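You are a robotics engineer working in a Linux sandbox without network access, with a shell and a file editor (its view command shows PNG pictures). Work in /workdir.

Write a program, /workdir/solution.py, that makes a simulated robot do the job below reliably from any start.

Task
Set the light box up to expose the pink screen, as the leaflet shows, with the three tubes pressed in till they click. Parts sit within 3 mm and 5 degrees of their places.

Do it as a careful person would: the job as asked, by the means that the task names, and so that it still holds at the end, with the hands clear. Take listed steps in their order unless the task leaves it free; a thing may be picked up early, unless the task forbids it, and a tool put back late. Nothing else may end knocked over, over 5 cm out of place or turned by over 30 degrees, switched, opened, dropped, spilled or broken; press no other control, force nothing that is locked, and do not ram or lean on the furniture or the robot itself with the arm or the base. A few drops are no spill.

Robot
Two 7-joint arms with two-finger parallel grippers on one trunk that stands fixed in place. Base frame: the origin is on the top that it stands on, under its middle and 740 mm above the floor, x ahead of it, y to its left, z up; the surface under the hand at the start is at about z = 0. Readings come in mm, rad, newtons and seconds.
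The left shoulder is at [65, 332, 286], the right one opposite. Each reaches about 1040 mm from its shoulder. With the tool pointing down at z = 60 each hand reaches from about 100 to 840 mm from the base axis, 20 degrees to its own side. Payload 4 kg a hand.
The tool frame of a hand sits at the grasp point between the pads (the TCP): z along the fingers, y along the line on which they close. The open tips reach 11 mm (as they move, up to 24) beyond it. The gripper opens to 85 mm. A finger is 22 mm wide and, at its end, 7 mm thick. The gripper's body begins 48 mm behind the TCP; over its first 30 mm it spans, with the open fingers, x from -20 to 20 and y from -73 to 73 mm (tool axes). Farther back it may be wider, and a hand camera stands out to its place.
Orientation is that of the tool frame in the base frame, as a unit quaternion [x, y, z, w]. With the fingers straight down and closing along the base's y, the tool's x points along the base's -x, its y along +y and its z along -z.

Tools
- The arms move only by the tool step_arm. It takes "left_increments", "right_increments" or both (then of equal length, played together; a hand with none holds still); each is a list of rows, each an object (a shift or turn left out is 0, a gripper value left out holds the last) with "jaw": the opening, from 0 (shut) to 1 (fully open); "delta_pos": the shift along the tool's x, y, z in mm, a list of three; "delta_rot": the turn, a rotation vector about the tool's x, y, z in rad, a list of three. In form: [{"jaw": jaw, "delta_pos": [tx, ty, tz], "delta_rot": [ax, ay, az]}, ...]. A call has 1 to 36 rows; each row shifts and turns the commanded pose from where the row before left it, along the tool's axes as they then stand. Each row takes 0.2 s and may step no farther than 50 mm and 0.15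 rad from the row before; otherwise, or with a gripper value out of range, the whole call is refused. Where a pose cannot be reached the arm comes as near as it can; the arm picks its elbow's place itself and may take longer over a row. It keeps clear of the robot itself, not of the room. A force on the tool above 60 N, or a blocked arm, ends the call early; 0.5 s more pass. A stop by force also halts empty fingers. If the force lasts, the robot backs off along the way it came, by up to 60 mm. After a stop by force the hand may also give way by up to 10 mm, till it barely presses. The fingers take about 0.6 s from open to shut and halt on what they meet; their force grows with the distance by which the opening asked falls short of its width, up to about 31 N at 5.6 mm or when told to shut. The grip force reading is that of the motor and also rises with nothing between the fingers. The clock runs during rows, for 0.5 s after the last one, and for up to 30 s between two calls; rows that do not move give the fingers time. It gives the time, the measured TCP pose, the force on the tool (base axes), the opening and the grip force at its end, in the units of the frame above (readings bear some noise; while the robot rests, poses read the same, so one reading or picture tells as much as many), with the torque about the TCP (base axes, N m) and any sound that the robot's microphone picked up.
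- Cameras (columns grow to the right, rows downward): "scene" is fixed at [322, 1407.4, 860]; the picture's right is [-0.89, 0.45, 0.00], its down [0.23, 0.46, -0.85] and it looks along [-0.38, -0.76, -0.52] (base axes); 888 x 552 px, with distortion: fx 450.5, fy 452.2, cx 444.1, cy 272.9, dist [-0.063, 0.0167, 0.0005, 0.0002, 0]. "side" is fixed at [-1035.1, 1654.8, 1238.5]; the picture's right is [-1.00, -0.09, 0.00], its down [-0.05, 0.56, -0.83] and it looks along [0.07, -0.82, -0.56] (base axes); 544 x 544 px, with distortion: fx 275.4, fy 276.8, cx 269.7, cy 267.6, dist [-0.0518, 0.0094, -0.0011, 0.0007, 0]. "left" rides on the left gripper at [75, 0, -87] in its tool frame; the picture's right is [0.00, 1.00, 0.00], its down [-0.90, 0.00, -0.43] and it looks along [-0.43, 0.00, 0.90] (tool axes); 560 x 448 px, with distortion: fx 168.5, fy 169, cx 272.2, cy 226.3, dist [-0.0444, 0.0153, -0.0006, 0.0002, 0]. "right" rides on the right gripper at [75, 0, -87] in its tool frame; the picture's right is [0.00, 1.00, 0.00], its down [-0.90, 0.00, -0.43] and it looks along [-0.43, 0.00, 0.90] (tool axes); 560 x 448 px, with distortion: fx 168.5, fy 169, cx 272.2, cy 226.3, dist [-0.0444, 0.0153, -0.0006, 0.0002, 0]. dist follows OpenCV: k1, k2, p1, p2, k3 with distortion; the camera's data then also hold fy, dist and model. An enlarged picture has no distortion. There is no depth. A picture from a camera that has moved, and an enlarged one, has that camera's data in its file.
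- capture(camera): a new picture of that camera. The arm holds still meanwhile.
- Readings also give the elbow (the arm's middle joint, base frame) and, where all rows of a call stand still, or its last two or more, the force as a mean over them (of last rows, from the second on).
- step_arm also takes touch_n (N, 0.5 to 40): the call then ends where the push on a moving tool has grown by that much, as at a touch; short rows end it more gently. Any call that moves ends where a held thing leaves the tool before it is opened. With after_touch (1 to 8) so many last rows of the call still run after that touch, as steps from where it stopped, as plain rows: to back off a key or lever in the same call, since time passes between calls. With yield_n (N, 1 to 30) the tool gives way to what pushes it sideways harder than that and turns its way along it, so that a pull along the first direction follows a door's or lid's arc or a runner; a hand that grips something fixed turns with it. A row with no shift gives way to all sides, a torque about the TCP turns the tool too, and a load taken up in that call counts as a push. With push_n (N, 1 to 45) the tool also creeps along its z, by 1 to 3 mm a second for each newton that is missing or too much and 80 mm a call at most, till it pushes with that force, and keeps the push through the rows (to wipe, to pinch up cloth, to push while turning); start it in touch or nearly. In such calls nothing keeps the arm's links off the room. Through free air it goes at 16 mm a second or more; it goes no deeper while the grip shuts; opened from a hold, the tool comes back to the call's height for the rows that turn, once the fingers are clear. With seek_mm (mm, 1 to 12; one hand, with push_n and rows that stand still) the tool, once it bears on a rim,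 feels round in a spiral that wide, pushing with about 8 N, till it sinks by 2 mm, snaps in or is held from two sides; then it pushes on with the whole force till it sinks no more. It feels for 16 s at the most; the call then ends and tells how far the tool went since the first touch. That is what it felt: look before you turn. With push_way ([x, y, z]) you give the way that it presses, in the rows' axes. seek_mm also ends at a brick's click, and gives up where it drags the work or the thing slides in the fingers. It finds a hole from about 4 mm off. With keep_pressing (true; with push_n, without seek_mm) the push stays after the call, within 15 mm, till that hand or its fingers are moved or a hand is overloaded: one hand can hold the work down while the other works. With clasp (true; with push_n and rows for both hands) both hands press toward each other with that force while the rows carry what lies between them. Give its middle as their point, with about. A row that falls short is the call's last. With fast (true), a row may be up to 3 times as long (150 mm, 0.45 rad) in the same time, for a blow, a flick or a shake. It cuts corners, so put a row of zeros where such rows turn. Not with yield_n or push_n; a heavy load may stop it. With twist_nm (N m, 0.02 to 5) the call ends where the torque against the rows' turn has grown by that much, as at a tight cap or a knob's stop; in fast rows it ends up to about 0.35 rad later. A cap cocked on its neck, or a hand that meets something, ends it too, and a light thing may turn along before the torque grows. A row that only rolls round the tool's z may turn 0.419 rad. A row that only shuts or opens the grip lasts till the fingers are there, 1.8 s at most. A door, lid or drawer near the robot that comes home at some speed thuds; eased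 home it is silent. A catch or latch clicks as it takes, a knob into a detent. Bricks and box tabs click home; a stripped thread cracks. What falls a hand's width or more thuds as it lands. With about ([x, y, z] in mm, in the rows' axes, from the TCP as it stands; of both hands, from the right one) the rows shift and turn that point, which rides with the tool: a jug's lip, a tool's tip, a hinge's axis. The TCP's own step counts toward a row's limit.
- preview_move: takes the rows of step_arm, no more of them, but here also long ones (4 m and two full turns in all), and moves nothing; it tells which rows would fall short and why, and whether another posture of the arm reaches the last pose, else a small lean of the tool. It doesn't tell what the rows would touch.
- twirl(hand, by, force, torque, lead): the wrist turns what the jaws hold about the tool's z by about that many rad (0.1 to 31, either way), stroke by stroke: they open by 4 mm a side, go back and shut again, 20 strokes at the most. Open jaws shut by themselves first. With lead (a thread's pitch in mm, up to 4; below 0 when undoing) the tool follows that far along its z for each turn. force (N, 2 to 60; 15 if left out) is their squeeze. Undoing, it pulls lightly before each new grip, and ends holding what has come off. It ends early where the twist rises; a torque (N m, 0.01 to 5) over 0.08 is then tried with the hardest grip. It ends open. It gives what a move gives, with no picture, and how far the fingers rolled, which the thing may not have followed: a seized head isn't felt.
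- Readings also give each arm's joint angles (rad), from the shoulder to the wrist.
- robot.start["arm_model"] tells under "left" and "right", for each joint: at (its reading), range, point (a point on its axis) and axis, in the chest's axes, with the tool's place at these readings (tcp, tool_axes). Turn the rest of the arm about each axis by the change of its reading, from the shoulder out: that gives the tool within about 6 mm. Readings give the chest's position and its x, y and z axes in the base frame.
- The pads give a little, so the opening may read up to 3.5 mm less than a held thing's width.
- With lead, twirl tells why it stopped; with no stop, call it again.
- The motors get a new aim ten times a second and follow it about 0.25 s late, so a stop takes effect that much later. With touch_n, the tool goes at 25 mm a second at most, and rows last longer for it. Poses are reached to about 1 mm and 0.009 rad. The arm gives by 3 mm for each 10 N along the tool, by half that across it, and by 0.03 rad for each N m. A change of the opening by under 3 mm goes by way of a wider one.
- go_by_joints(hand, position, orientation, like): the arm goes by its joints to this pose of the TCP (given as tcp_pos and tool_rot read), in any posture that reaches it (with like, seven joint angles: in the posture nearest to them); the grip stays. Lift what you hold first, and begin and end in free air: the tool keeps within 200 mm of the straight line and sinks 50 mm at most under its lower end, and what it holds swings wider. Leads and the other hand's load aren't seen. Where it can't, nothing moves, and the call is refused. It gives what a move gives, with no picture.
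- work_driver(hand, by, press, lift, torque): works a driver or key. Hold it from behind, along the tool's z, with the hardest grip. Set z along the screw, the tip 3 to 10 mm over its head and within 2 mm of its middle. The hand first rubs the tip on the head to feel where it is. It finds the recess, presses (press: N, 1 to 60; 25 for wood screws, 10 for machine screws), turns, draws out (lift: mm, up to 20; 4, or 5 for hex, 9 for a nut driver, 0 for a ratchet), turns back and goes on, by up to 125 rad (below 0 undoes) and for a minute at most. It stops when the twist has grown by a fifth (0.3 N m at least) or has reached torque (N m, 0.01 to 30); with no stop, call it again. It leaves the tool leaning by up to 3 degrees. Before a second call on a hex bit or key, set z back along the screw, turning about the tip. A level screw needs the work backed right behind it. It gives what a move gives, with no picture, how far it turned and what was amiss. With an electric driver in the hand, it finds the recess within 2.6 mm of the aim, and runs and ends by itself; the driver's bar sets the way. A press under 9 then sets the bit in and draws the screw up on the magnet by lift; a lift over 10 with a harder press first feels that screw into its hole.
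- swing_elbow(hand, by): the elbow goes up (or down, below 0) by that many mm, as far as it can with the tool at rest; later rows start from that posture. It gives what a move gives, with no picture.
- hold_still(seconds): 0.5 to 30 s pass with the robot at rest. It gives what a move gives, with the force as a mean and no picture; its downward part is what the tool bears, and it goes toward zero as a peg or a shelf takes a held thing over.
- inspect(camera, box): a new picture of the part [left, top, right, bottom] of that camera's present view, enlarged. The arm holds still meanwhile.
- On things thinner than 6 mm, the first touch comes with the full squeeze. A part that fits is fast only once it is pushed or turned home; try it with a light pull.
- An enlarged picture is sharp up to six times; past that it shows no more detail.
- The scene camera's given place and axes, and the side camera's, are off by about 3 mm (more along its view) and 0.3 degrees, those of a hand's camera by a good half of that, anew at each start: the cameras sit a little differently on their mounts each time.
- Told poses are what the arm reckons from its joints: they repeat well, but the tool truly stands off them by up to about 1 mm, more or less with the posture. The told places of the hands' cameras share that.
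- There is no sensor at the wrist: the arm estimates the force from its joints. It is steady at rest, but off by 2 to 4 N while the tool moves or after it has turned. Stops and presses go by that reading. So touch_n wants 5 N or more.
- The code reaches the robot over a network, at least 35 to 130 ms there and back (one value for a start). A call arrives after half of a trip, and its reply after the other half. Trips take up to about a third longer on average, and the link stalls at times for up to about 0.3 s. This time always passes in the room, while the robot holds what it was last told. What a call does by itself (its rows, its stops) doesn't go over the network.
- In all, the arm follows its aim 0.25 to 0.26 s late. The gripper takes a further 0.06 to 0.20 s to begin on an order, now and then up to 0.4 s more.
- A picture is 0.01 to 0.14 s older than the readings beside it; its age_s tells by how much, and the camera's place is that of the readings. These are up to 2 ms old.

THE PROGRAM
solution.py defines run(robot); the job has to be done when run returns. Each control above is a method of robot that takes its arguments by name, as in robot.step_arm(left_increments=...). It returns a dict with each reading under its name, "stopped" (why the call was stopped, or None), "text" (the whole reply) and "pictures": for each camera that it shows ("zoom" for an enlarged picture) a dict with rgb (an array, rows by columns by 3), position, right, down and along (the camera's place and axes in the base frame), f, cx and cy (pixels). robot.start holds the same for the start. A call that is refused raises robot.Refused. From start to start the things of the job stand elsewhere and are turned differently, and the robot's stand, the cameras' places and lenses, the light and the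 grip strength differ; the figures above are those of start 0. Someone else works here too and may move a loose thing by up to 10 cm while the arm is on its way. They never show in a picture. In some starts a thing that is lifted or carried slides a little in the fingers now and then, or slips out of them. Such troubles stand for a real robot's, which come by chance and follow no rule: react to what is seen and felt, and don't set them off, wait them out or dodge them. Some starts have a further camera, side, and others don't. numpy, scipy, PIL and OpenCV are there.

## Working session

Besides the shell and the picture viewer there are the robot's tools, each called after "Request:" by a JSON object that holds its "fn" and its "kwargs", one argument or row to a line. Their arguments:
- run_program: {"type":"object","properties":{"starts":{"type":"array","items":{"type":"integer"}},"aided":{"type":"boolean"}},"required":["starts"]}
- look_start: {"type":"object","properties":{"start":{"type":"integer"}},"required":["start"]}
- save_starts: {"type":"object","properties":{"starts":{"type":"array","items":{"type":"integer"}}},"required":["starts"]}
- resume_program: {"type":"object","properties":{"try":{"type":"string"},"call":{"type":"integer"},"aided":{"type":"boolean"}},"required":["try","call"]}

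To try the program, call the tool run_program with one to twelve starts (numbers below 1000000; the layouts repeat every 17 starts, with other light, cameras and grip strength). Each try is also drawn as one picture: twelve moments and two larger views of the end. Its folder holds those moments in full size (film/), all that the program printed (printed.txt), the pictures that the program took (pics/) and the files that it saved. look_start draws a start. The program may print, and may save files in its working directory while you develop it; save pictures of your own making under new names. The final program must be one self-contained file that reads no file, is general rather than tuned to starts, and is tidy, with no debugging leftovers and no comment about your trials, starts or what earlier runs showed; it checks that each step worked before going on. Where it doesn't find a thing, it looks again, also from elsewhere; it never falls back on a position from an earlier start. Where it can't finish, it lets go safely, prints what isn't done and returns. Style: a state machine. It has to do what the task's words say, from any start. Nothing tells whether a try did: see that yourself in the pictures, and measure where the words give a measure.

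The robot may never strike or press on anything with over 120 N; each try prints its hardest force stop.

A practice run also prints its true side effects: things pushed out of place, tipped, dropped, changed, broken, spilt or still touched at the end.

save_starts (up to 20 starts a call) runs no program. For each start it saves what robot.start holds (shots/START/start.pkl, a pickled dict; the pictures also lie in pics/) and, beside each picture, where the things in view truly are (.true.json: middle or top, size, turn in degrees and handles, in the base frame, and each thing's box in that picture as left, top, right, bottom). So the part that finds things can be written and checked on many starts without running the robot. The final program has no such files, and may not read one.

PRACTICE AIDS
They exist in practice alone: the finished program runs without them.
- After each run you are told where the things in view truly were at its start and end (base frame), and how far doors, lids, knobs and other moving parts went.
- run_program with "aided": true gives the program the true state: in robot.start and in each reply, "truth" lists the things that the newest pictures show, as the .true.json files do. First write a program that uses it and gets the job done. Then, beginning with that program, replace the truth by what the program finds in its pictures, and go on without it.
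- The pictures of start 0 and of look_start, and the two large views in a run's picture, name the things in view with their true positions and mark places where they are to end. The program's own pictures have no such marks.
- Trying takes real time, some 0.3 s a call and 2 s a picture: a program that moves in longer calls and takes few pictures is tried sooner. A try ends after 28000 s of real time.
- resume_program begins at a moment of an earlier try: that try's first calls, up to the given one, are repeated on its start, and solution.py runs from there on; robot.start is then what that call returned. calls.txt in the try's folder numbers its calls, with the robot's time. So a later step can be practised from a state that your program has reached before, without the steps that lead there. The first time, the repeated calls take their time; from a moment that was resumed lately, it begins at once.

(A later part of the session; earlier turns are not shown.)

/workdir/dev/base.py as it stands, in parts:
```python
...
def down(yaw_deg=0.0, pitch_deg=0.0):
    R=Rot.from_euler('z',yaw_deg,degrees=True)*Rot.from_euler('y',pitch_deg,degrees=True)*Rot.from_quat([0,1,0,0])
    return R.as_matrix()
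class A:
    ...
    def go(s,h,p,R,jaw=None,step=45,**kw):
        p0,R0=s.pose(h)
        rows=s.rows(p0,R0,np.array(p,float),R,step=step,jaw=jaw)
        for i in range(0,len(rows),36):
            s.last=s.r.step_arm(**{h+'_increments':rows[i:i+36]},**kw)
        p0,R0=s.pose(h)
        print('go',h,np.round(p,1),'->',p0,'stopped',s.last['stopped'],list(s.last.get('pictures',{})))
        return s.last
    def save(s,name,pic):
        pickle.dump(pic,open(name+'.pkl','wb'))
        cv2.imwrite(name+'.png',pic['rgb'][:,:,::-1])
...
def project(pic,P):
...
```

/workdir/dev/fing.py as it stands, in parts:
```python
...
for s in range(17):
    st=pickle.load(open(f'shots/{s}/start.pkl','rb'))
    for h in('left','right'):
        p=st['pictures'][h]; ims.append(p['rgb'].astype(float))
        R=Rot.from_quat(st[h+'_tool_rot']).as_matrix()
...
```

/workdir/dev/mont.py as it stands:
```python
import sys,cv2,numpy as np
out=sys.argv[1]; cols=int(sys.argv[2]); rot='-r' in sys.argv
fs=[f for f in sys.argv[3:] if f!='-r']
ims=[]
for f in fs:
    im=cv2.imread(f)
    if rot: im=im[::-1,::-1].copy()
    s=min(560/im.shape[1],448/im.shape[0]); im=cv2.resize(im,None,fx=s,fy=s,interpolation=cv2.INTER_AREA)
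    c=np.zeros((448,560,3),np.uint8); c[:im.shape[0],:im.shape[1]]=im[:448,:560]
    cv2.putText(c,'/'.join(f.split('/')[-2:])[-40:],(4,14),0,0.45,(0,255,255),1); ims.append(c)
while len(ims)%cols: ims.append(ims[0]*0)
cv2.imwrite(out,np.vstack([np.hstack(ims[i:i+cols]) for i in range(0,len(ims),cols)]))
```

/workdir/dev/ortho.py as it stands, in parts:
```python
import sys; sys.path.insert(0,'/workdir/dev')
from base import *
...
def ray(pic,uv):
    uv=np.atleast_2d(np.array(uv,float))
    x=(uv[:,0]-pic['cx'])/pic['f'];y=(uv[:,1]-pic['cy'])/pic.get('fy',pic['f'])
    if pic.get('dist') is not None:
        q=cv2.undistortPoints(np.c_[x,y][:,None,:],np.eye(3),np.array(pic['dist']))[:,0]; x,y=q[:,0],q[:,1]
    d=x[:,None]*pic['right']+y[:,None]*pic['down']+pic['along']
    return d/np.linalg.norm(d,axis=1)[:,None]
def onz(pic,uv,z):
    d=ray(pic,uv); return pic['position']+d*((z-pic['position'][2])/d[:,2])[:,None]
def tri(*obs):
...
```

```bash
cd /workdir; cat > dev/fing2.py <<'EOF'
import sys; sys.path.insert(0,'/workdir/dev')
from ortho import *
from scipy.optimize import least_squares
from scipy.ndimage import gaussian_filter1d
imgs=[]
for s in range(17):
    st=pickle.load(open(f'shots/{s}/start.pkl','rb'))
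    for h in('left','right'): imgs.append((s,h,st['pictures'][h]))
al=np.array([-0.4307,0,0.9025]); ri=np.array([0,1.,0]); dn=np.cross(al,ri)
def cam(m):
    p=dict(imgs[0][2]); dR=Rot.from_rotvec(m[3:]).as_matrix()
    p['position']=np.array([75.1,0,-87.5])+m[:3]; p['along']=dR@al;p['right']=dR@ri;p['down']=dR@dn; return p
c0=cam(np.zeros(6))
def back(px,x):
    uv=np.array(px)/3.5+[0,230]-0.36; d=ray(c0,uv)[0]; return c0['position']+d*(x-c0['position'][0])/d[0]
# right half of the median picture; (px a, px b, plane x); order gives dark side on the left of a->b
segs=[((1166,178),(1222,288),-11,-11),((1168,92),(1160,135),5,-5),((1243,335),(1203,430),19.5,19.5),
      ((1570,300),(1900,625),13.5,13.5),((1430,440),(1570,715),-13.5,-13.5),((1372,430),(1352,575),19.5,19.5),
      ((1015,376),(1065,375),10,10),((1380,655),(1460,745),20,20)]
E=np.array([[back(a,xa),back(b,xb)] for a,b,xa,xb in segs]); print(E.round(1))
def samples(E):
    t=np.linspace(0,1,8)[None,:,None]
    P=(E[:,:1]*(1-t)+E[:,1:]*t).reshape(-1,3); T=np.repeat(E[:,1]-E[:,0],8,0); T/=np.linalg.norm(T,axis=1)[:,None]
    return np.r_[P,P*[1,-1,1]],np.r_[T,T*[1,-1,1]]
sg=np.repeat([-1,-1,-1,1,-1,1,1,1],8); sg=np.r_[sg,-sg]
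def measure(img,c,P,T,R):
    uv=project(c,P); t=project(c,P+T*0.5)-uv; t/=np.linalg.norm(t,axis=1)[:,None]; n=np.c_[t[:,1],-t[:,0]]*sg[:,None]
    k=np.arange(-R-4,R+4.01,0.5); l=np.arange(-2,3)
    q=(uv[:,None,None]+k[None,:,None,None]*n[:,None,None]+l[None,None,:,None]*t[:,None,None]).astype(np.float32).reshape(len(P),-1,2)
    pr=cv2.remap(img.astype(np.float32).mean(2),q[...,0],q[...,1],cv2.INTER_LINEAR,borderMode=cv2.BORDER_REPLICATE).reshape(len(P),len(k),len(l)).mean(2)
    g=gaussian_filter1d(pr,1.6,axis=1,order=1)
    g2=g/(pr+20); g2[:,:8]=0; g2[:,-8:]=0
    i=g2.argmax(1).clip(1,len(k)-2); r=np.arange(len(P))
    for _ in range(3): i=(i+(g[r,i+1]>g[r,i])*1-(g[r,i-1]>g[r,i])*1).clip(1,len(k)-2)
    a,b,c=g[r,i-1],g[r,i],g[r,i+1]
    ok=(b>=a)&(b>=c)&(b>4)
    return uv+n*(k[i]+0.25*(a-c)/np.minimum(a-2*b+c,-1e-6))[:,None],n,ok
M=np.zeros((34,6)); E0=E.copy(); sig=np.array([1.5]*3+[0.003]*3)
for it,R in enumerate((14,10,5,3,2,2)):
    P,T=samples(E); obs=[measure(p['rgb'],cam(m),P,T,R) for (s,h,p),m in zip(imgs,M)]
    def r1(m,P,o): uv,n,ok=o; return ((project(cam(m),P)-uv)*n).sum(1)*ok/0.3
    for i in range(34): M[i]=least_squares(lambda m:np.r_[r1(m,P,obs[i]),m/sig],M[i],loss='cauchy',f_scale=3 if it<2 else 1.5,x_scale=sig).x
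    if it>=2:
        def res(x):
            E=x[:48].reshape(8,2,3); MM=x[48:].reshape(34,6); P,T=samples(E)
            pr=np.r_[(E-E0).ravel()/3,(E[0,:,0]+11)/.1,(E[0,:,1]-42.5)/.3,(E[1,:,1]-42.5)/.3,((E-E0)[:,1]-(E-E0)[:,0])[:,0]/0.5]
            return np.r_[np.concatenate([r1(m,P,o) for m,o in zip(MM,obs)]),(MM/sig).ravel(),pr]
        x=least_squares(res,np.r_[E.ravel(),M.ravel()],loss='soft_l1',f_scale=1.5,x_scale=np.r_[np.ones(48),np.tile(sig,34)],max_nfev=8).x
        E=x[:48].reshape(8,2,3); M=x[48:].reshape(34,6)
P,T=samples(E); print(E.round(2))
for (s,h,p),m,o in zip(imgs,M,obs):
    r=r1(m,P,o)*0.3
    print(s,h,m[:3].round(2),np.degrees(m[3:]).round(2),o[2].sum(),np.median(abs(r[o[2]])).round(2),(abs(r)>1).sum())
print(M.mean(0).round(4),M.std(0).round(4))
pickle.dump((E,M),open('dev/fing.pkl','wb'))
EOF
python3 dev/fing2.py
```

```text
[[[-11.   43.2   3.3]
  [-11.   44.4 -22.2]]

 [[  5.   43.4  10.7]
  [ -5.   43.    9.5]]

 [[ 19.5  28.7 -50.6]
  [ 19.5  21.5 -59.2]]

 [[ 13.5  72.  -43. ]
  [ 13.5  69.7 -67.2]]

 [[-13.5  64.6 -44. ]
  [-13.5  60.2 -66.6]]

 [[ 19.5  36.1 -59.4]
  [ 19.5  28.6 -68.6]]

 [[ 10.    6.6 -48.8]
  [ 10.   12.1 -48.7]]

 [[ 20.   27.7 -72.6]
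  [ 20.   29.9 -75.8]]]
[[[-10.97  42.92   3.27]
  [-10.98  42.9  -22.24]]

 [[  4.95  42.44  10.09]
  [ -5.05  42.52  10.24]]

 [[ 17.01  28.46 -50.61]
  [ 17.14  21.21 -59.12]]

 [[ 11.87  73.96 -43.56]
  [ 12.06  70.71 -67.64]]

 [[-12.23  62.24 -42.86]
  [-12.4   59.09 -67.52]]

 [[ 16.81  36.24 -59.86]
  [ 16.8   28.54 -68.91]]

 [[  9.92   6.61 -48.73]
  [  9.73  12.12 -48.33]]

 [[  8.52  32.81 -68.47]
  [  8.23  35.18 -71.45]]]
0 left [ 1.11 -1.4  -0.34] [-0.09  0.15  0.13] 128 0.12 2
0 right [-0.8   0.38  1.93] [-0.09 -0.   -0.17] 126 0.09 4
1 left [ 1.31  2.16 -2.59] [-0.14  0.18  0.07] 125 0.12 1
1 right [-1.37  1.83  1.72] [-0.24  0.18 -0.08] 125 0.09 1
2 left [ 0.92 -0.8  -1.32] [-0.04 -0.19  0.04] 127 0.21 2
2 right [ 0.74  0.41 -0.8 ] [0.01 0.08 0.01] 128 0.06 0
3 left [ 1.87 -0.65 -3.4 ] [-0.04 -0.04 -0.01] 127 0.14 3
3 right [-1.55  1.86  6.11] [-0.21 -0.05 -0.01] 106 0.1 4
4 left [-1.38  0.42  2.27] [-0.09 -0.11  0.07] 126 0.06 3
4 right [ 0.5   1.96 -2.59] [-0.27  0.06 -0.05] 128 0.07 0
5 left [ 0.79 -0.42 -0.08] [-0.15  0.14  0.05] 128 0.08 1
5 right [-1.93  1.95 -0.73] [-0.24 -0.12 -0.03] 127 0.06 1
6 left [-0.48 -0.03 -0.19] [-0.09  0.06  0.05] 124 0.11 0
6 right [-0.34 -0.26 -0.4 ] [0.11 0.08 0.11] 128 0.08 0
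7 left [-0.93 -0.72  1.3 ] [-0.14  0.04 -0.11] 125 0.1 0
7 right [-1.81  0.14  2.04] [ 0.01  0.19 -0.13] 126 0.13 3
8 left [ 2.15  0.47 -1.27] [ 0.03 -0.17  0.1 ] 128 0.09 0
8 right [-2.4  -0.39  2.73] [ 0.16 -0.1  -0.06] 125 0.18 2
9 left [-0.65 -0.23  0.59] [-0.02 -0.07  0.03] 127 0.11 1
9 right [-0.44 -0.89 -2.79] [-0.24 -0.07 -0.01] 128 0.06 0
10 left [-1.94 -0.47  1.36] [-0.03 -0.11  0.14] 126 0.15 0
10 right [ 0.58 -0.49 -3.68] [-0.22 -0.   -0.02] 128 0.06 4
11 left [-1.09  2.37 -1.92] [ 0.05 -0.01  0.08] 127 0.08 1
11 right [ 0.03 -0.62 -0.36] [-0.2   0.02  0.07] 128 0.06 1
12 left [-0.97  1.23 -0.27] [-0.01 -0.05 -0.03] 127 0.1 0
12 right [-0.21 -0.9  -0.22] [-0.13  0.14 -0.13] 128 0.11 1
13 left [0.76 1.41 1.15] [-0.12 -0.06 -0.04] 127 0.08 1
13 right [-1.2  -0.65 -2.4 ] [-0.04 -0.02  0.26] 128 0.07 1
14 left [ 1.66  1.23 -1.89] [-0.2  -0.11 -0.11] 126 0.09 0
14 right [-0.6  -0.05  0.07] [-0.13 -0.04  0.1 ] 125 0.1 2
15 left [-0.54 -0.06  2.45] [-0.05 -0.12 -0.05] 125 0.14 2
15 right [-1.21 -0.71  2.53] [-0.12  0.07 -0.19] 124 0.09 2
16 left [ 0.74  1.19 -0.18] [ 0.   -0.08 -0.04] 125 0.06 3
16 right [-0.96  0.9   0.87] [ 0.3  -0.06  0.04] 126 0.08 2
[-2.848e-01  2.990e-01 -8.800e-03 -1.400e-03 -1.000e-04  0.000e+00] [1.1710e+00 1.0439e+00 2.0555e+00 2.1000e-03 1.8000e-03 1.7000e-03]
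```

```bash
cd /workdir
cat dev/base.py > solution.py; cat >> solution.py <<'EOF'
def tip(o): return 24.3-(57.15-np.sqrt(57.15**2-(o/2-5.5)**2))
def tr(a,name,near=None):
    r=a.r.capture(camera='scene')
    ts=[t for t in r['truth'] if t['name']==name]
    if near is not None: ts.sort(key=lambda t:np.linalg.norm(np.array(t['centre'][:2])-near[:2]))
    print('   truth',[(t['centre'],t['yaw'],t['tilt'],t['foot_top_z']) for t in ts])
def show(a,h,tag):
    r=a.last; extra=[l for l in r['text'].split('\n') if not l.startswith(('t:','left','right','chest'))]
    print(tag,r['t'],r[h+'_tcp_pos'],'F',r[h+'_contact_force'],'M',r[h+'_wrist_torque'],'w',r[h+'_width'],r[h+'_grip_force'],r['stopped'],extra)
def step(a,h,rows,tag='',**kw):
    a.last=a.r.step_arm(**{h+'_increments':rows},**kw); show(a,h,tag)
def cap(a,h,name):
    a.last=a.r.hold_still(seconds=0.5); show(a,h,'still')
    r=a.r.capture(camera=h); z=r['pictures'][h]; z['state']={k:v for k,v in a.last.items() if k not in('pictures','text')}; z['hand']=h; a.save(name,z); return r
def run(robot):
    a=A(robot); h='right'
    a.go('left',[380,520,330],down(0))
    a.go(h,[167,48,130],down(13),jaw=0.45)
    r=cap(a,h,'t_hover'); print(list(r),r['text'])
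    a.go(h,[167,48,26.5],down(13),step=20)
    step(a,h,[{'jaw':0}],'close')
    a.go(h,[167,48,120],down(13)); cap(a,h,'t_held')
    a.go(h,[361,65,120],down(-90)); a.go(h,[361,65,65],down(-90)); cap(a,h,'t_over')
    for i in range(3): step(a,h,[{'delta_pos':[0.5,0,0]},{},{}],'small')
    step(a,h,[{'delta_pos':[-1.5,0,0]},{},{}],'small')
    step(a,h,[{'delta_pos':[0,0,5]}]*8,'touch',touch_n=6)
    for i in range(12):
        step(a,h,[{'delta_pos':[0,0,1.5]},{},{}],'press')
        if a.last[h+'_contact_force'][2]>35: break
    cap(a,h,'t_in'); tr(a,'lamp tube')
    step(a,h,[{'jaw':0.35}],'open')
    a.go(h,[361,65,150],down(-90)); cap(a,h,'t_done'); tr(a,'lamp tube')
    a.go(h,[300,-300,300],down(-90))
    h='left'
    R=down(-86); c=np.array([398,382,0.]); p=c-R[:,1]*79
    a.go(h,p+[0,0,130],R,jaw=0.4); cap(a,h,'g_hover')
    a.go(h,p+[0,0,60],R)
    step(a,h,[{'delta_pos':[0,0,5]}]*8,'touch',touch_n=5)
    step(a,h,[{'delta_pos':[0,0,-3]}],'up')
    step(a,h,[{'jaw':0}],'close'); cap(a,h,'g_grip')
    step(a,h,[{'delta_pos':[0,0,-10]}]*4,'lift'); cap(a,h,'g_held'); tr(a,'framed film glass')
    a.last=robot.hold_still(seconds=10); show(a,h,'wait');cap(a,h,'g_held2'); tr(a,'framed film glass')
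EOF
```

```text
(no output)
```

Request:
{"fn": "run_program", "kwargs": {
  "starts": [0],
  "aided": true
}}

```text
start 0: the program ran to its end; ended at 69 s after 56 calls; force stops 0; side effects: lb glass is still touched; picture: runs/005_start0/film.png
truly, at the start (base frame, mm): framed film glass middle [398.0, 382.0, 17.0], turned -86.0 degrees; coated screen middle [435.0, -227.0, 21.0], turned -87.0 degrees; pressure pad middle [286.0, -204.0, 43.0], turned 104.0 degrees; ring weight middle [61.0, -139.0, 14.0], turned 61.0 degrees; ring weight middle [215.0, -54.0, 14.0], turned -136.0 degrees; lamp tube middle [167.0, 48.0, 8.0], turned -167.0 degrees; lamp tube middle [135.0, 196.0, 8.0], turned 49.0 degrees; lamp tube middle [219.0, 374.0, 17.0], turned 148.0 degrees; tube board middle [334.0, 378.0, 12.0], turned -86.0 degrees; light box middle [361.0, 65.0, 33.0], turned -90.0 degrees; pad board middle [360.0, -232.0, 5.0], turned -87.0 degrees; light box leaflet middle [644.0, 140.0, 133.0], turned -89.0 degrees; blue t-shirt middle [380.0, 682.0, 36.0], its own corners (two of the hem, then the upper outer ends) [[301.0, 683.0, 2.0], [373.0, 693.0, 2.0], [427.0, 590.0, 1.0], [325.0, 765.0, 1.0]], the middle of its top edge [463.0, 669.0, 5.0], 19% lying open
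truly, at the end (base frame, mm): framed film glass middle [398.0, 382.0, 54.0], turned -86.0 degrees; coated screen middle [435.0, -227.0, 21.0], turned -87.0 degrees; pressure pad middle [286.0, -204.0, 43.0], turned 104.0 degrees; ring weight middle [61.0, -139.0, 14.0], turned 61.0 degrees; ring weight middle [215.0, -54.0, 14.0], turned -136.0 degrees; lamp tube middle [361.0, 65.0, 30.0], turned 90.0 degrees; lamp tube middle [135.0, 196.0, 8.0], turned 49.0 degrees; lamp tube middle [219.0, 374.0, 17.0], turned 148.0 degrees; tube board middle [334.0, 378.0, 12.0], turned -86.0 degrees; pad board middle [360.0, -232.0, 5.0], turned -87.0 degrees; blue t-shirt middle [380.0, 682.0, 36.0], its own corners (two of the hem, then the upper outer ends) [[301.0, 683.0, 2.0], [373.0, 693.0, 2.0], [427.0, 590.0, 1.0], [325.0, 765.0, 1.0]], the middle of its top edge [463.0, 669.0, 5.0], 19% lying open; light box middle [361.0, 65.0, 33.0], turned -90.0 degrees; light box leaflet middle [644.0, 140.0, 133.0], turned -89.0 degrees; yellow towel middle [618.0, -311.0, 26.0], its own corners [[628.0, -323.0, 3.0], [631.0, -421.0, 28.0], [616.0, -394.0, 52.0], [680.0, -198.0, 10.0]], 21% lying open; folded green shorts middle [367.0, -620.0, 24.0], turned -89.0 degrees; folded green shorts middle [359.0, -623.0, 8.0], turned -91.0 degrees
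[]
press 32.7 [360.7, 65.9, 48.4] F [-5.2, -3.3, 26.5] M [-0.15, -0.17, -0.03] w 15.0 30.8 None []
press 33.9 [360.7, 65.9, 48.2] F [-5.4, -4.0, 28.2] M [-0.14, -0.16, 0.02] w 15.0 31.0 None []
press 35.0 [360.6, 66.1, 46.5] F [-6.1, -3.9, 29.1] M [-0.09, -0.24, 0.1] w 15.0 30.8 None []
press 36.2 [360.7, 66.5, 45.9] F [-5.8, -3.9, 28.9] M [-0.09, -0.23, 0.15] w 15.0 30.8 None []
still 37.3 [360.7, 66.5, 45.9] F [-5.9, -4.0, 28.9] M [-0.08, -0.25, 0.14] w 15.0 30.9 None []
   truth [([361.0, 65.0, 30.0], 90.0, 2, [21.0, 39.0]), ([135.0, 196.0, 8.0], 49.0, 1, [0.0, 16.0]), ([219.0, 374.0, 17.0], 148.0, 9, [7.0, 26.0])]
open 38.9 [360.7, 66.3, 45.7] F [-1.6, 0.6, 1.0] M [0.11, -0.4, 0.06] w 29.7 0.0 None []
go right [361  65 150] -> [361.7  64.2 136.3] stopped None []
still 41.2 [361.7, 63.9, 135.5] F [-0.2, -0.4, -0.4] M [0.2, -0.28, 0.08] w 29.7 0.0 None []
   truth [([361.0, 65.0, 30.0], 90.0, 2, [21.0, 39.0]), ([135.0, 196.0, 8.0], 49.0, 1, [0.0, 16.0]), ([219.0, 374.0, 17.0], 148.0, 9, [7.0, 26.0])]
go right [ 300 -300  300] -> [ 300.9 -299.6  300.3] stopped None []
go left [319.2 376.5 130. ] -> [319.  376.8 130.2] stopped None []
still 48.4 [319.3, 376.8, 130.6] F [-1.0, -0.5, 2.5] M [0.2, -0.26, -0.09] w 33.6 0.1 None []
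go left [319.2 376.5  60. ] -> [319.  376.3  59. ] stopped None []
touch 51.3 [319.5, 376.4, 36.9] F [-0.7, 1.1, 0.7] M [-0.21, -0.08, -0.1] w 33.6 0.1 stopped in row 7 (left hand): the force on the tool changed by as much as was asked; the commanded pose now lies on the row's line, as far along as the tool got ["stopped in row 7 (left hand): the force on the tool changed by as much as was asked; the commanded pose now lies on the row's line, as far along as the tool got"]
up 52.1 [319.5, 376.6, 39.5] F [-0.2, -0.3, -1.0] M [0.12, 0.03, -0.12] w 33.6 0.1 None []
close 53.3 [319.6, 376.6, 39.5] F [-1.0, -0.7, 0.1] M [-0.05, -0.15, -0.26] w 11.9 30.5 None []
still 54.4 [319.5, 376.6, 39.5] F [-1.3, 0.2, 0.3] M [-0.13, -0.07, -0.2] w 11.9 30.7 None []
lift 55.8 [319.1, 375.9, 79.7] F [-0.5, 0.6, -4.6] M [-0.09, 0.26, -0.19] w 11.9 30.7 None []
still 56.8 [319.3, 376.6, 79.5] F [-0.4, -0.2, -4.7] M [0.01, 0.37, -0.13] w 11.9 30.1 None []
   truth [([398.0, 382.0, 54.0], -86.0, 2, [43.0, 65.0])]
wait 67.6 [319.3, 376.6, 79.4] F [-0.5, -0.1, -4.5] M [0.02, 0.32, -0.15] w 11.9 30.8 None []
still 68.7 [319.3, 376.6, 79.4] F [-0.5, -0.1, -4.5] M [0.01, 0.33, -0.16] w 11.9 30.6 None []
   truth [([398.0, 382.0, 54.0], -86.0, 2, [43.0, 65.0])]
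```

```bash
cd /workdir/runs/005_start0; cat printed.txt | cut -c1-260;  python3 ../../dev/mont.py ../../pics/m.png 3 t_hover.png t_held.png t_over.png t_in.png t_done.png g_hover.png g_grip.png g_held.png g_held2.png
```

```text
go left [380 520 330] -> [380.4 519.6 330.6] stopped None []
go right [167  48 130] -> [166.9  48.3 130. ] stopped None []
still 4.8 [166.9, 48.3, 130.0] F [-2.1, 0.4, 0.1] M [-0.28, -0.26, 0.09] w 38.5 0.2 None []
['stopped', 'text', 'taken', 'truth', 'pictures'] taken
go right [167.   48.   26.5] -> [166.2  47.2  26.7] stopped None []
close 8.0 [166.3, 47.2, 26.6] F [-1.8, 0.0, 0.2] M [-0.11, -0.2, 0.13] w 15.0 30.8 None []
go right [167  48 120] -> [167.7  48.  120.5] stopped None []
still 10.3 [167.6, 47.8, 120.0] F [-0.9, 0.1, -1.8] M [-0.11, -0.1, 0.07] w 15.0 30.9 None []
go right [361  65 120] -> [361.1  66.1 120.6] stopped None []
go right [361  65  65] -> [360.4  65.   64.5] stopped None []
still 15.7 [360.4, 65.1, 64.8] F [1.1, -0.7, -1.1] M [0.23, 0.13, -0.06] w 15.0 31.0 None []
small 16.9 [360.4, 65.0, 64.7] F [0.9, -0.8, -1.1] M [0.23, 0.12, -0.06] w 15.0 31.1 None []
small 18.1 [360.9, 65.9, 64.5] F [1.2, -0.4, -1.2] M [0.17, 0.27, -0.09] w 15.0 31.1 None []
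small 19.3 [361.0, 65.9, 64.6] F [1.1, -0.3, -1.3] M [0.11, 0.25, -0.11] w 15.0 30.6 None []
small 20.4 [360.5, 65.2, 64.6] F [1.5, 0.1, -1.5] M [-0.01, 0.33, -0.14] w 15.0 31.3 None []
touch 22.1 [360.7, 66.0, 48.5] F [-0.7, 0.7, 1.4] M [0.04, -0.23, -0.03] w 15.0 30.7 stopped in row 5 (right hand): the force on the tool changed by as much as was asked; the commanded pose now lies on the row's line, as far along as the tool got ['heard: snap
press 23.2 [360.7, 66.0, 48.5] F [0.5, 2.4, 4.0] M [0.0, -0.21, 0.01] w 15.0 31.5 None []
press 24.4 [360.7, 66.0, 48.5] F [0.2, 2.3, 5.5] M [-0.01, -0.17, -0.04] w 15.0 30.9 None []
press 25.6 [360.7, 66.0, 48.5] F [-0.7, 1.2, 9.8] M [-0.03, -0.16, -0.03] w 15.0 30.8 None []
press 26.8 [360.7, 66.0, 48.5] F [-1.0, 1.0, 11.7] M [-0.08, -0.09, -0.05] w 15.0 30.8 None []
press 27.9 [360.7, 66.0, 48.4] F [-1.8, -0.3, 15.2] M [-0.07, -0.09, -0.02] w 15.0 30.9 None []
press 29.1 [360.7, 65.9, 48.4] F [-2.2, -0.6, 17.2] M [-0.12, -0.06, -0.04] w 15.0 31.1 None []
press 30.3 [360.7, 65.9, 48.4] F [-3.2, -1.5, 21.0] M [-0.13, -0.07, -0.04] w 15.0 30.6 None []
press 31.5 [360.7, 65.9, 48.4] F [-3.8, -1.8, 22.6] M [-0.16, -0.04, -0.03] w 15.0 30.9 None []
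press 32.7 [360.7, 65.9, 48.4] F [-5.2, -3.3, 26.5] M [-0.15, -0.17, -0.03] w 15.0 30.8 None []
press 33.9 [360.7, 65.9, 48.2] F [-5.4, -4.0, 28.2] M [-0.14, -0.16, 0.02] w 15.0 31.0 None []
press 35.0 [360.6, 66.1, 46.5] F [-6.1, -3.9, 29.1] M [-0.09, -0.24, 0.1] w 15.0 30.8 None []
press 36.2 [360.7, 66.5, 45.9] F [-5.8, -3.9, 28.9] M [-0.09, -0.23, 0.15] w 15.0 30.8 None []
still 37.3 [360.7, 66.5, 45.9] F [-5.9, -4.0, 28.9] M [-0.08, -0.25, 0.14] w 15.0 30.9 None []
   truth [([361.0, 65.0, 30.0], 90.0, 2, [21.0, 39.0]), ([135.0, 196.0, 8.0], 49.0, 1, [0.0, 16.0]), ([219.0, 374.0, 17.0], 148.0, 9, [7.0, 26.0])]
open 38.9 [360.7, 66.3, 45.7] F [-1.6, 0.6, 1.0] M [0.11, -0.4, 0.06] w 29.7 0.0 None []
go right [361  65 150] -> [361.7  64.2 136.3] stopped None []
still 41.2 [361.7, 63.9, 135.5] F [-0.2, -0.4, -0.4] M [0.2, -0.28, 0.08] w 29.7 0.0 None []
   truth [([361.0, 65.0, 30.0], 90.0, 2, [21.0, 39.0]), ([135.0, 196.0, 8.0], 49.0, 1, [0.0, 16.0]), ([219.0, 374.0, 17.0], 148.0, 9, [7.0, 26.0])]
go right [ 300 -300  300] -> [ 300.9 -299.6  300.3] stopped None []
go left [319.2 376.5 130. ] -> [319.  376.8 130.2] stopped None []
still 48.4 [319.3, 376.8, 130.6] F [-1.0, -0.5, 2.5] M [0.2, -0.26, -0.09] w 33.6 0.1 None []
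go left [319.2 376.5  60. ] -> [319.  376.3  59. ] stopped None []
touch 51.3 [319.5, 376.4, 36.9] F [-0.7, 1.1, 0.7] M [-0.21, -0.08, -0.1] w 33.6 0.1 stopped in row 7 (left hand): the force on the tool changed by as much as was asked; the commanded pose now lies on the row's line, as far along as the tool got ["stopped in r
up 52.1 [319.5, 376.6, 39.5] F [-0.2, -0.3, -1.0] M [0.12, 0.03, -0.12] w 33.6 0.1 None []
close 53.3 [319.6, 376.6, 39.5] F [-1.0, -0.7, 0.1] M [-0.05, -0.15, -0.26] w 11.9 30.5 None []
still 54.4 [319.5, 376.6, 39.5] F [-1.3, 0.2, 0.3] M [-0.13, -0.07, -0.2] w 11.9 30.7 None []
lift 55.8 [319.1, 375.9, 79.7] F [-0.5, 0.6, -4.6] M [-0.09, 0.26, -0.19] w 11.9 30.7 None []
still 56.8 [319.3, 376.6, 79.5] F [-0.4, -0.2, -4.7] M [0.01, 0.37, -0.13] w 11.9 30.1 None []
   truth [([398.0, 382.0, 54.0], -86.0, 2, [43.0, 65.0])]
wait 67.6 [319.3, 376.6, 79.4] F [-0.5, -0.1, -4.5] M [0.02, 0.32, -0.15] w 11.9 30.8 None []
still 68.7 [319.3, 376.6, 79.4] F [-0.5, -0.1, -4.5] M [0.01, 0.33, -0.16] w 11.9 30.6 None []
   truth [([398.0, 382.0, 54.0], -86.0, 2, [43.0, 65.0])]
```

```bash
cd /workdir/runs/005_start0; grep -h "heard" printed.txt | cut -c250-
```

```text
heard: snap', "stopped in row 5 (right hand): the force on the tool changed by as much as was asked; the commanded pose now lies on the row's line, as far along as the tool got"]
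```

View /workdir/pics/m.png

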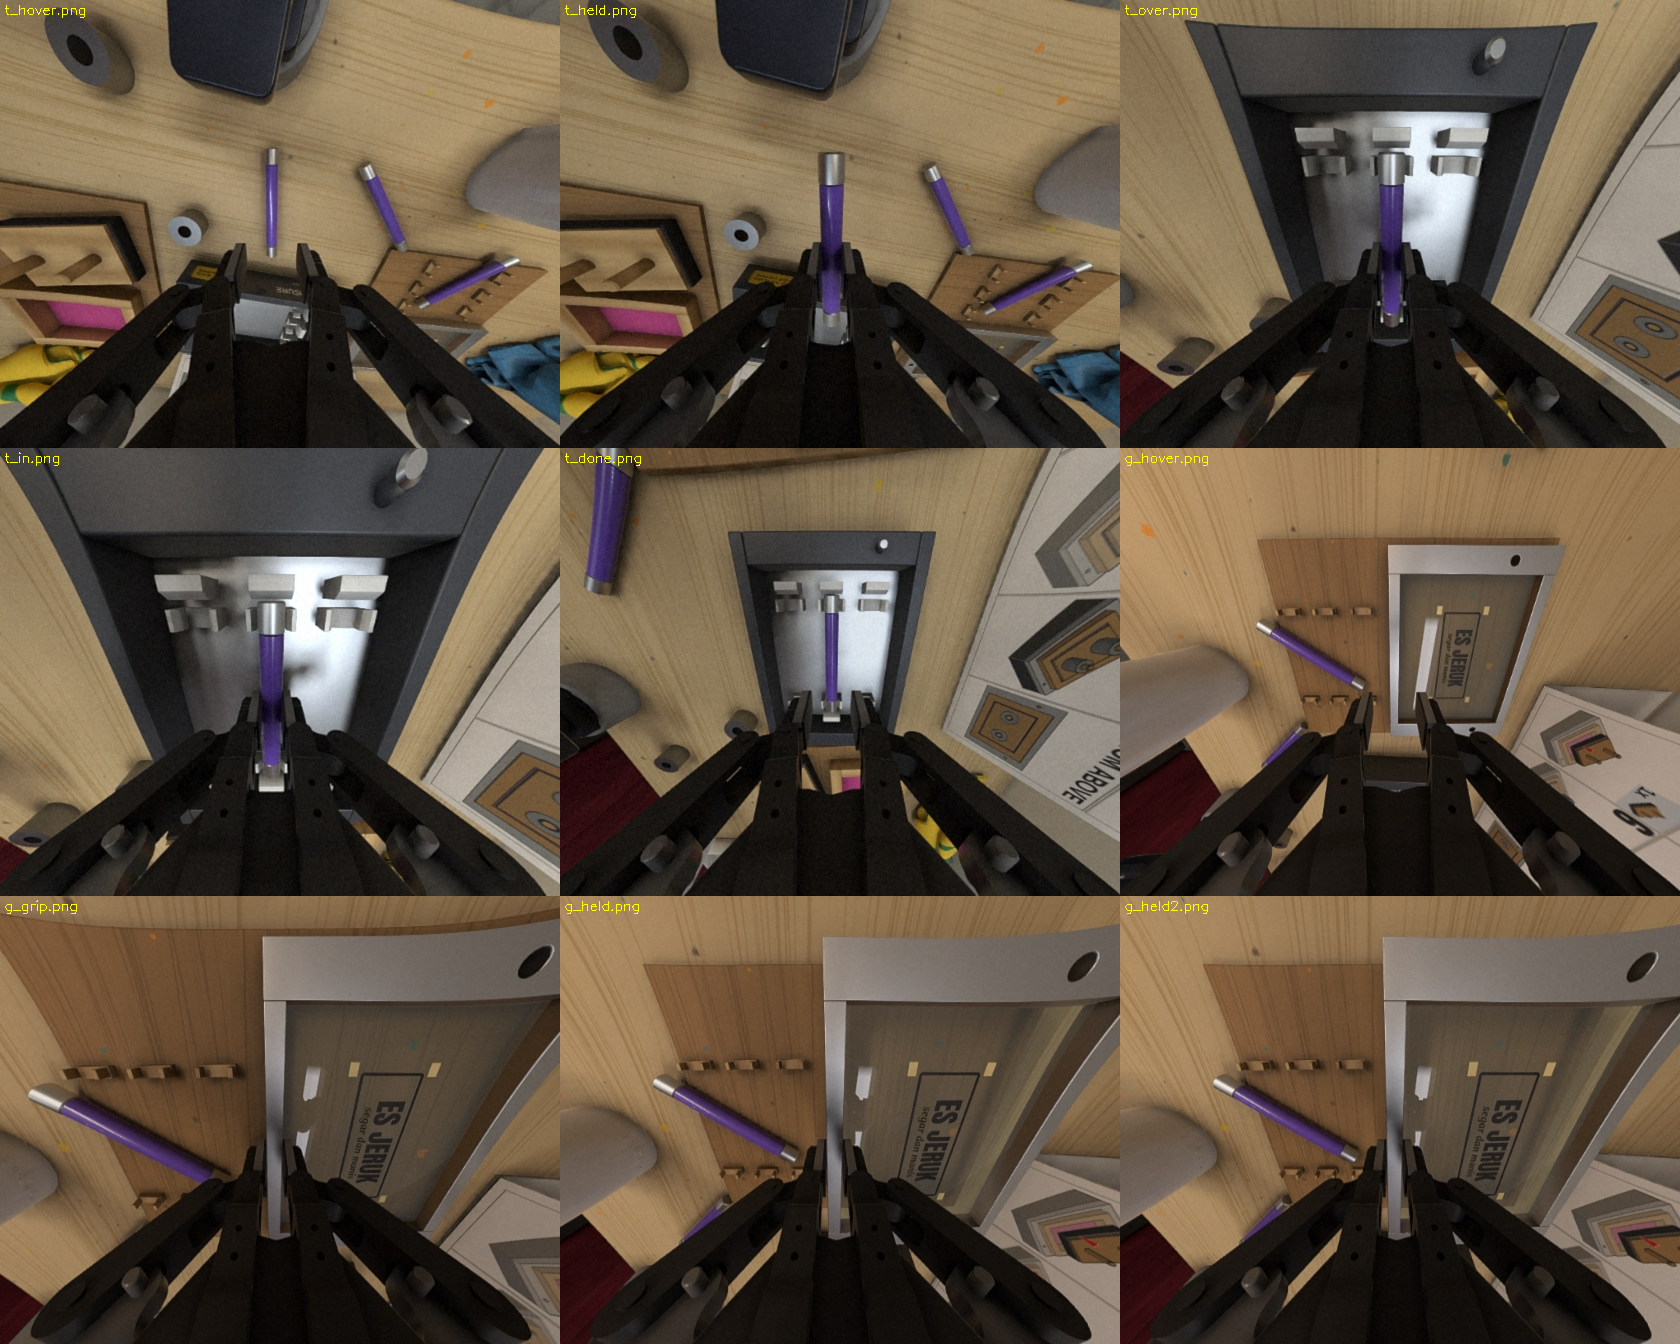

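```bash
cd /workdir
mkdir -p src; cat > src/p1_geometry.py <<'EOF'
"""Sets up the light box: tubes, film glass, pink screen, pressure pad and ring weights.

Lengths are in mm, angles in rad unless a name says degrees, poses are 4 x 4 matrices
in the robot's base frame. A part's own frame lies in the middle of its underside with
x along its length; a tube's lies in its centre.
"""
import itertools

import cv2
import numpy as np
from scipy.ndimage import gaussian_filter1d
from scipy.spatial.transform import Rotation

X, Y, Z = np.eye(3)
HANDS = ("left", "right")


class Trouble(Exception):
    """A step did not go as planned."""


# ---------------------------------------------------------------- poses

def make_pose(rotation=np.eye(3), position=(0, 0, 0)):
    pose = np.eye(4)
    pose[:3, :3], pose[:3, 3] = rotation, position
    return pose


def shift(x=0.0, y=0.0, z=0.0):
    return make_pose(position=(x, y, z))


def turn(axis, angle):
    return make_pose(cv2.Rodrigues(np.asarray(axis, float) * angle)[0])


def inverse(pose):
    return make_pose(pose[:3, :3].T, -pose[:3, :3].T @ pose[:3, 3])


def apply(pose, points):
    return np.asarray(points, float) @ pose[:3, :3].T + pose[:3, 3]


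def unit(vectors):
    return vectors / np.maximum(np.linalg.norm(vectors, axis=-1, keepdims=True), 1e-9)


def yaw_of(pose):
    return np.arctan2(pose[1, 0], pose[0, 0])


def tilt_of(pose):
    return np.arccos(np.clip(pose[2, 2], -1, 1))


def rotation_between(a, b):
    """The rotation vector from a to b, in a's axes."""
    return Rotation.from_matrix(a[:3, :3].T @ b[:3, :3]).as_rotvec()


def gap_between(a, b):
    """How far two poses differ: (mm, rad)."""
    return np.linalg.norm(a[:3, 3] - b[:3, 3]), np.linalg.norm(rotation_between(a, b))


def blend(a, b, share):
    pose = a @ turn(rotation_between(a, b), share)
    pose[:3, 3] = a[:3, 3] + share * (b[:3, 3] - a[:3, 3])
    return pose


def pointing_down(x, y, z, yaw):
    """The tool upright, with its camera on the side opposite to the direction yaw."""
    return shift(x, y, z) @ turn(Z, yaw) @ turn(Y, np.pi)
EOF
cat > /workdir/solution.py <<'EOF'
EOF
cat src/p1_geometry.py dev/base.py > solution.py; cat >> solution.py <<'EOF'
import time
def posture(h,T):
    s=1 if h=='left' else -1
    w=T[:3,3]-309.5*T[:3,2]-[60,330*s,286]; az=np.arctan2(w[1],w[0]); d=np.linalg.norm(w)
    q4=np.arccos((d*d-420**2-314**2)/(2*420*314)); q2=np.arccos(w[2]/d)-np.arctan2(314*np.sin(q4),420+314*np.cos(q4))
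    M=(turn(Z,az)@turn(Y,q2+q4))[:3,:3].T@T[:3,:3]
    a=np.arctan2(M[1,2],M[0,2]); q6=np.arccos(M[2,2]); b=np.arctan2(M[2,1],-M[2,0])%(2*np.pi)
    return [-az,q2,0,q4,s*a,q6,s*(b-np.pi)] if h=='left' else [az,q2,0,q4,s*a,q6,s*(b-np.pi)]
def jump(a,h,T):
    q=[float(v) for v in posture(h,T)]
    t0=a.last['t']
    a.last=a.r.go_by_joints(hand=h,position=T[:3,3].tolist(),orientation=Rot.from_matrix(T[:3,:3]).as_quat().tolist(),like=q)
    print(h,T[:3,3].round(),np.round(q,2),a.last[h+'_joint angles'],a.last[h+'_tcp_pos'],round(a.last['t']-t0,1),a.last['stopped'])
def cap(a,h,name):
    a.last=a.r.hold_still(seconds=0.5)
    r=a.r.capture(camera=h); z=r['pictures'][h]; z['state']={k:v for k,v in a.last.items() if k not in('pictures','text')}; z['hand']=h; pickle.dump(z,open(name+'.pkl','wb')); return r
def run(robot):
    a=A(robot)
    park={'left':pointing_down(150,650,320,np.radians(255)),'right':pointing_down(150,-650,320,np.radians(105))}
    jump(a,'right',park['right'])
    for h,ys,yaw in(('left',(130,330,530),np.pi/2),('right',(-70,-250,-430),-np.pi/2)):
        s=1 if h=='left' else -1
        for i,y in enumerate(ys):
            jump(a,h,pointing_down(350,y,290,-yaw)); cap(a,h,f'sv_{h}_{i}')
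        jump(a,h,pointing_down(260,130*s,290,np.pi)); cap(a,h,f'sv_{h}_3')
        jump(a,h,park[h])
    if abs(robot.start['left_tcp_pos'][0]-393.6)<.2:
        for i,(y,z) in enumerate(((60,250),(-100,400))):
            jump(a,'left',pointing_down(260,y,z,np.pi)@turn(Y,-0.7)); cap(a,'left',f'mast_{i}')
EOF
```

```text
(no output)
```

Request:
{"fn": "run_program", "kwargs": {
  "starts": [0]
}}

```text
start 0: the program ran to its end; ended at 68 s after 33 calls; force stops 0; side effects: none; picture: runs/006_start0/film.png
truly, at the start (base frame, mm): framed film glass middle [398.0, 382.0, 17.0], turned -86.0 degrees; coated screen middle [435.0, -227.0, 21.0], turned -87.0 degrees; pressure pad middle [286.0, -204.0, 43.0], turned 104.0 degrees; ring weight middle [61.0, -139.0, 14.0], turned 61.0 degrees; ring weight middle [215.0, -54.0, 14.0], turned -136.0 degrees; lamp tube middle [167.0, 48.0, 8.0], turned -167.0 degrees; lamp tube middle [135.0, 196.0, 8.0], turned 49.0 degrees; lamp tube middle [219.0, 374.0, 17.0], turned 148.0 degrees; tube board middle [334.0, 378.0, 12.0], turned -86.0 degrees; light box middle [361.0, 65.0, 33.0], turned -90.0 degrees; pad board middle [360.0, -232.0, 5.0], turned -87.0 degrees; light box leaflet middle [644.0, 140.0, 133.0], turned -89.0 degrees; blue t-shirt middle [380.0, 682.0, 36.0], its own corners (two of the hem, then the upper outer ends) [[301.0, 683.0, 2.0], [373.0, 693.0, 2.0], [427.0, 590.0, 1.0], [325.0, 765.0, 1.0]], the middle of its top edge [463.0, 669.0, 5.0], 19% lying open
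truly, at the end (base frame, mm): framed film glass middle [398.0, 382.0, 17.0], turned -86.0 degrees; coated screen middle [435.0, -227.0, 21.0], turned -87.0 degrees; pressure pad middle [286.0, -204.0, 43.0], turned 104.0 degrees; ring weight middle [61.0, -139.0, 14.0], turned 61.0 degrees; ring weight middle [215.0, -54.0, 14.0], turned -136.0 degrees; lamp tube middle [167.0, 48.0, 8.0], turned -167.0 degrees; lamp tube middle [135.0, 196.0, 8.0], turned 49.0 degrees; lamp tube middle [219.0, 374.0, 17.0], turned 148.0 degrees; white tray middle [98.0, -630.0, 18.0], turned -90.0 degrees; folded green shorts middle [367.0, -620.0, 24.0], turned -89.0 degrees; folded green shorts middle [359.0, -623.0, 8.0], turned -91.0 degrees; light box middle [361.0, 65.0, 33.0], turned -90.0 degrees; pad board middle [360.0, -232.0, 5.0], turned -87.0 degrees
right [ 150. -650.  320.] [-1.3   0.07  0.    1.75 -0.    1.33 -0.01] [-1.14, 0.063, 0.18, 1.752, -0.016, 1.328, 0.016] [149.7, -650.5, 320.5] 7.7 None
left [350. 130. 290.] [ 0.6   0.13  0.    1.77 -0.    1.24 -2.17] [0.642, 0.131, 0.052, 1.777, -0.01, 1.234, -2.159] [350.2, 130.3, 289.8] 4.9 None
left [350. 330. 290.] [-0.   -0.01  0.    1.93 -0.    1.22 -1.57] [0.192, -0.021, 0.194, 1.937, 0.003, 1.222, -1.573] [349.8, 329.9, 290.2] 2.5 None
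left [350. 530. 290.] [-0.6   0.13  0.    1.77 -0.    1.24 -0.97] [-0.562, 0.131, 0.051, 1.777, -0.009, 1.232, -0.956] [350.6, 529.9, 289.6] 2.8 None
left [260. 130. 290.] [ 0.79 -0.03  0.    1.95 -0.    1.23 -0.79] [0.761, -0.031, -0.023, 1.95, 0.002, 1.223, -0.789] [259.6, 130.0, 290.2] 4.3 None
left [150. 650. 320.] [-1.3   0.07  0.    1.75 -0.    1.33 -0.01] [-1.246, 0.065, 0.056, 1.749, -0.002, 1.328, -0.007] [150.2, 650.1, 320.2] 6.0 None
right [350. -70. 290.] [ 0.73  0.22  0.    1.67 -0.    1.26 -2.3 ] [0.719, 0.215, -0.012, 1.672, 0.005, 1.251, -2.299] [350.1, -70.3, 289.8] 7.4 None
right [ 350. -250.  290.] [ 0.27  0.01  0.    1.9  -0.    1.22 -1.84] [0.419, 0.007, 0.157, 1.911, 0.0, 1.222, -1.836] [350.1, -250.2, 289.9] 2.4 None
right [ 350. -430.  290.] [-0.33  0.03  0.    1.89 -0.    1.23 -1.24] [0.093, 0.016, 0.44, 1.904, -0.007, 1.22, -1.223] [350.3, -430.4, 289.8] 2.7 None
right [ 260. -130.  290.] [ 0.79 -0.03  0.    1.95 -0.    1.23 -0.79] [0.63, -0.026, -0.148, 1.944, -0.005, 1.225, -0.777] [259.3, -129.5, 289.8] 2.6 None
right [ 150. -650.  320.] [-1.3   0.07  0.    1.75 -0.    1.33 -0.01] [-1.169, 0.059, 0.145, 1.758, -0.012, 1.323, 0.009] [149.4, -650.0, 319.6] 5.6 None
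left [260.  60. 250.] [ 0.59  0.53  0.    1.58 -0.37  1.64 -0.5 ] [0.586, 0.532, -0.005, 1.585, -0.368, 1.632, -0.499] [259.6, 59.7, 249.4] 5.4 None
left [ 260. -100.  400.] [ 0.82  0.71  0.    0.75 -0.58  2.11 -1.02] [0.686, 0.744, -0.394, 0.744, -0.365, 2.058, -1.145] [259.4, -100.4, 400.0] 3.1 None
```

```bash
cd /workdir; ls runs src dev; cd runs/006_start0; python3 -c "
import pickle,cv2,glob
for f in glob.glob('*.pkl'): cv2.imwrite(f[:-4]+'.png',pickle.load(open(f,'rb'))['rgb'][:,:,::-1])
"; python3 ../../dev/mont.py ../../pics/m.png 4 sv_*.png mast_*.png
```

```text
dev:
base.py
cal1.py
fing.pkl
fing.py
fing2.py
mont.py
ortho.py

runs:
002_start0
003_start0
004_start0
004_start3
005_start0
006_start0

src:
p1_geometry.py
```

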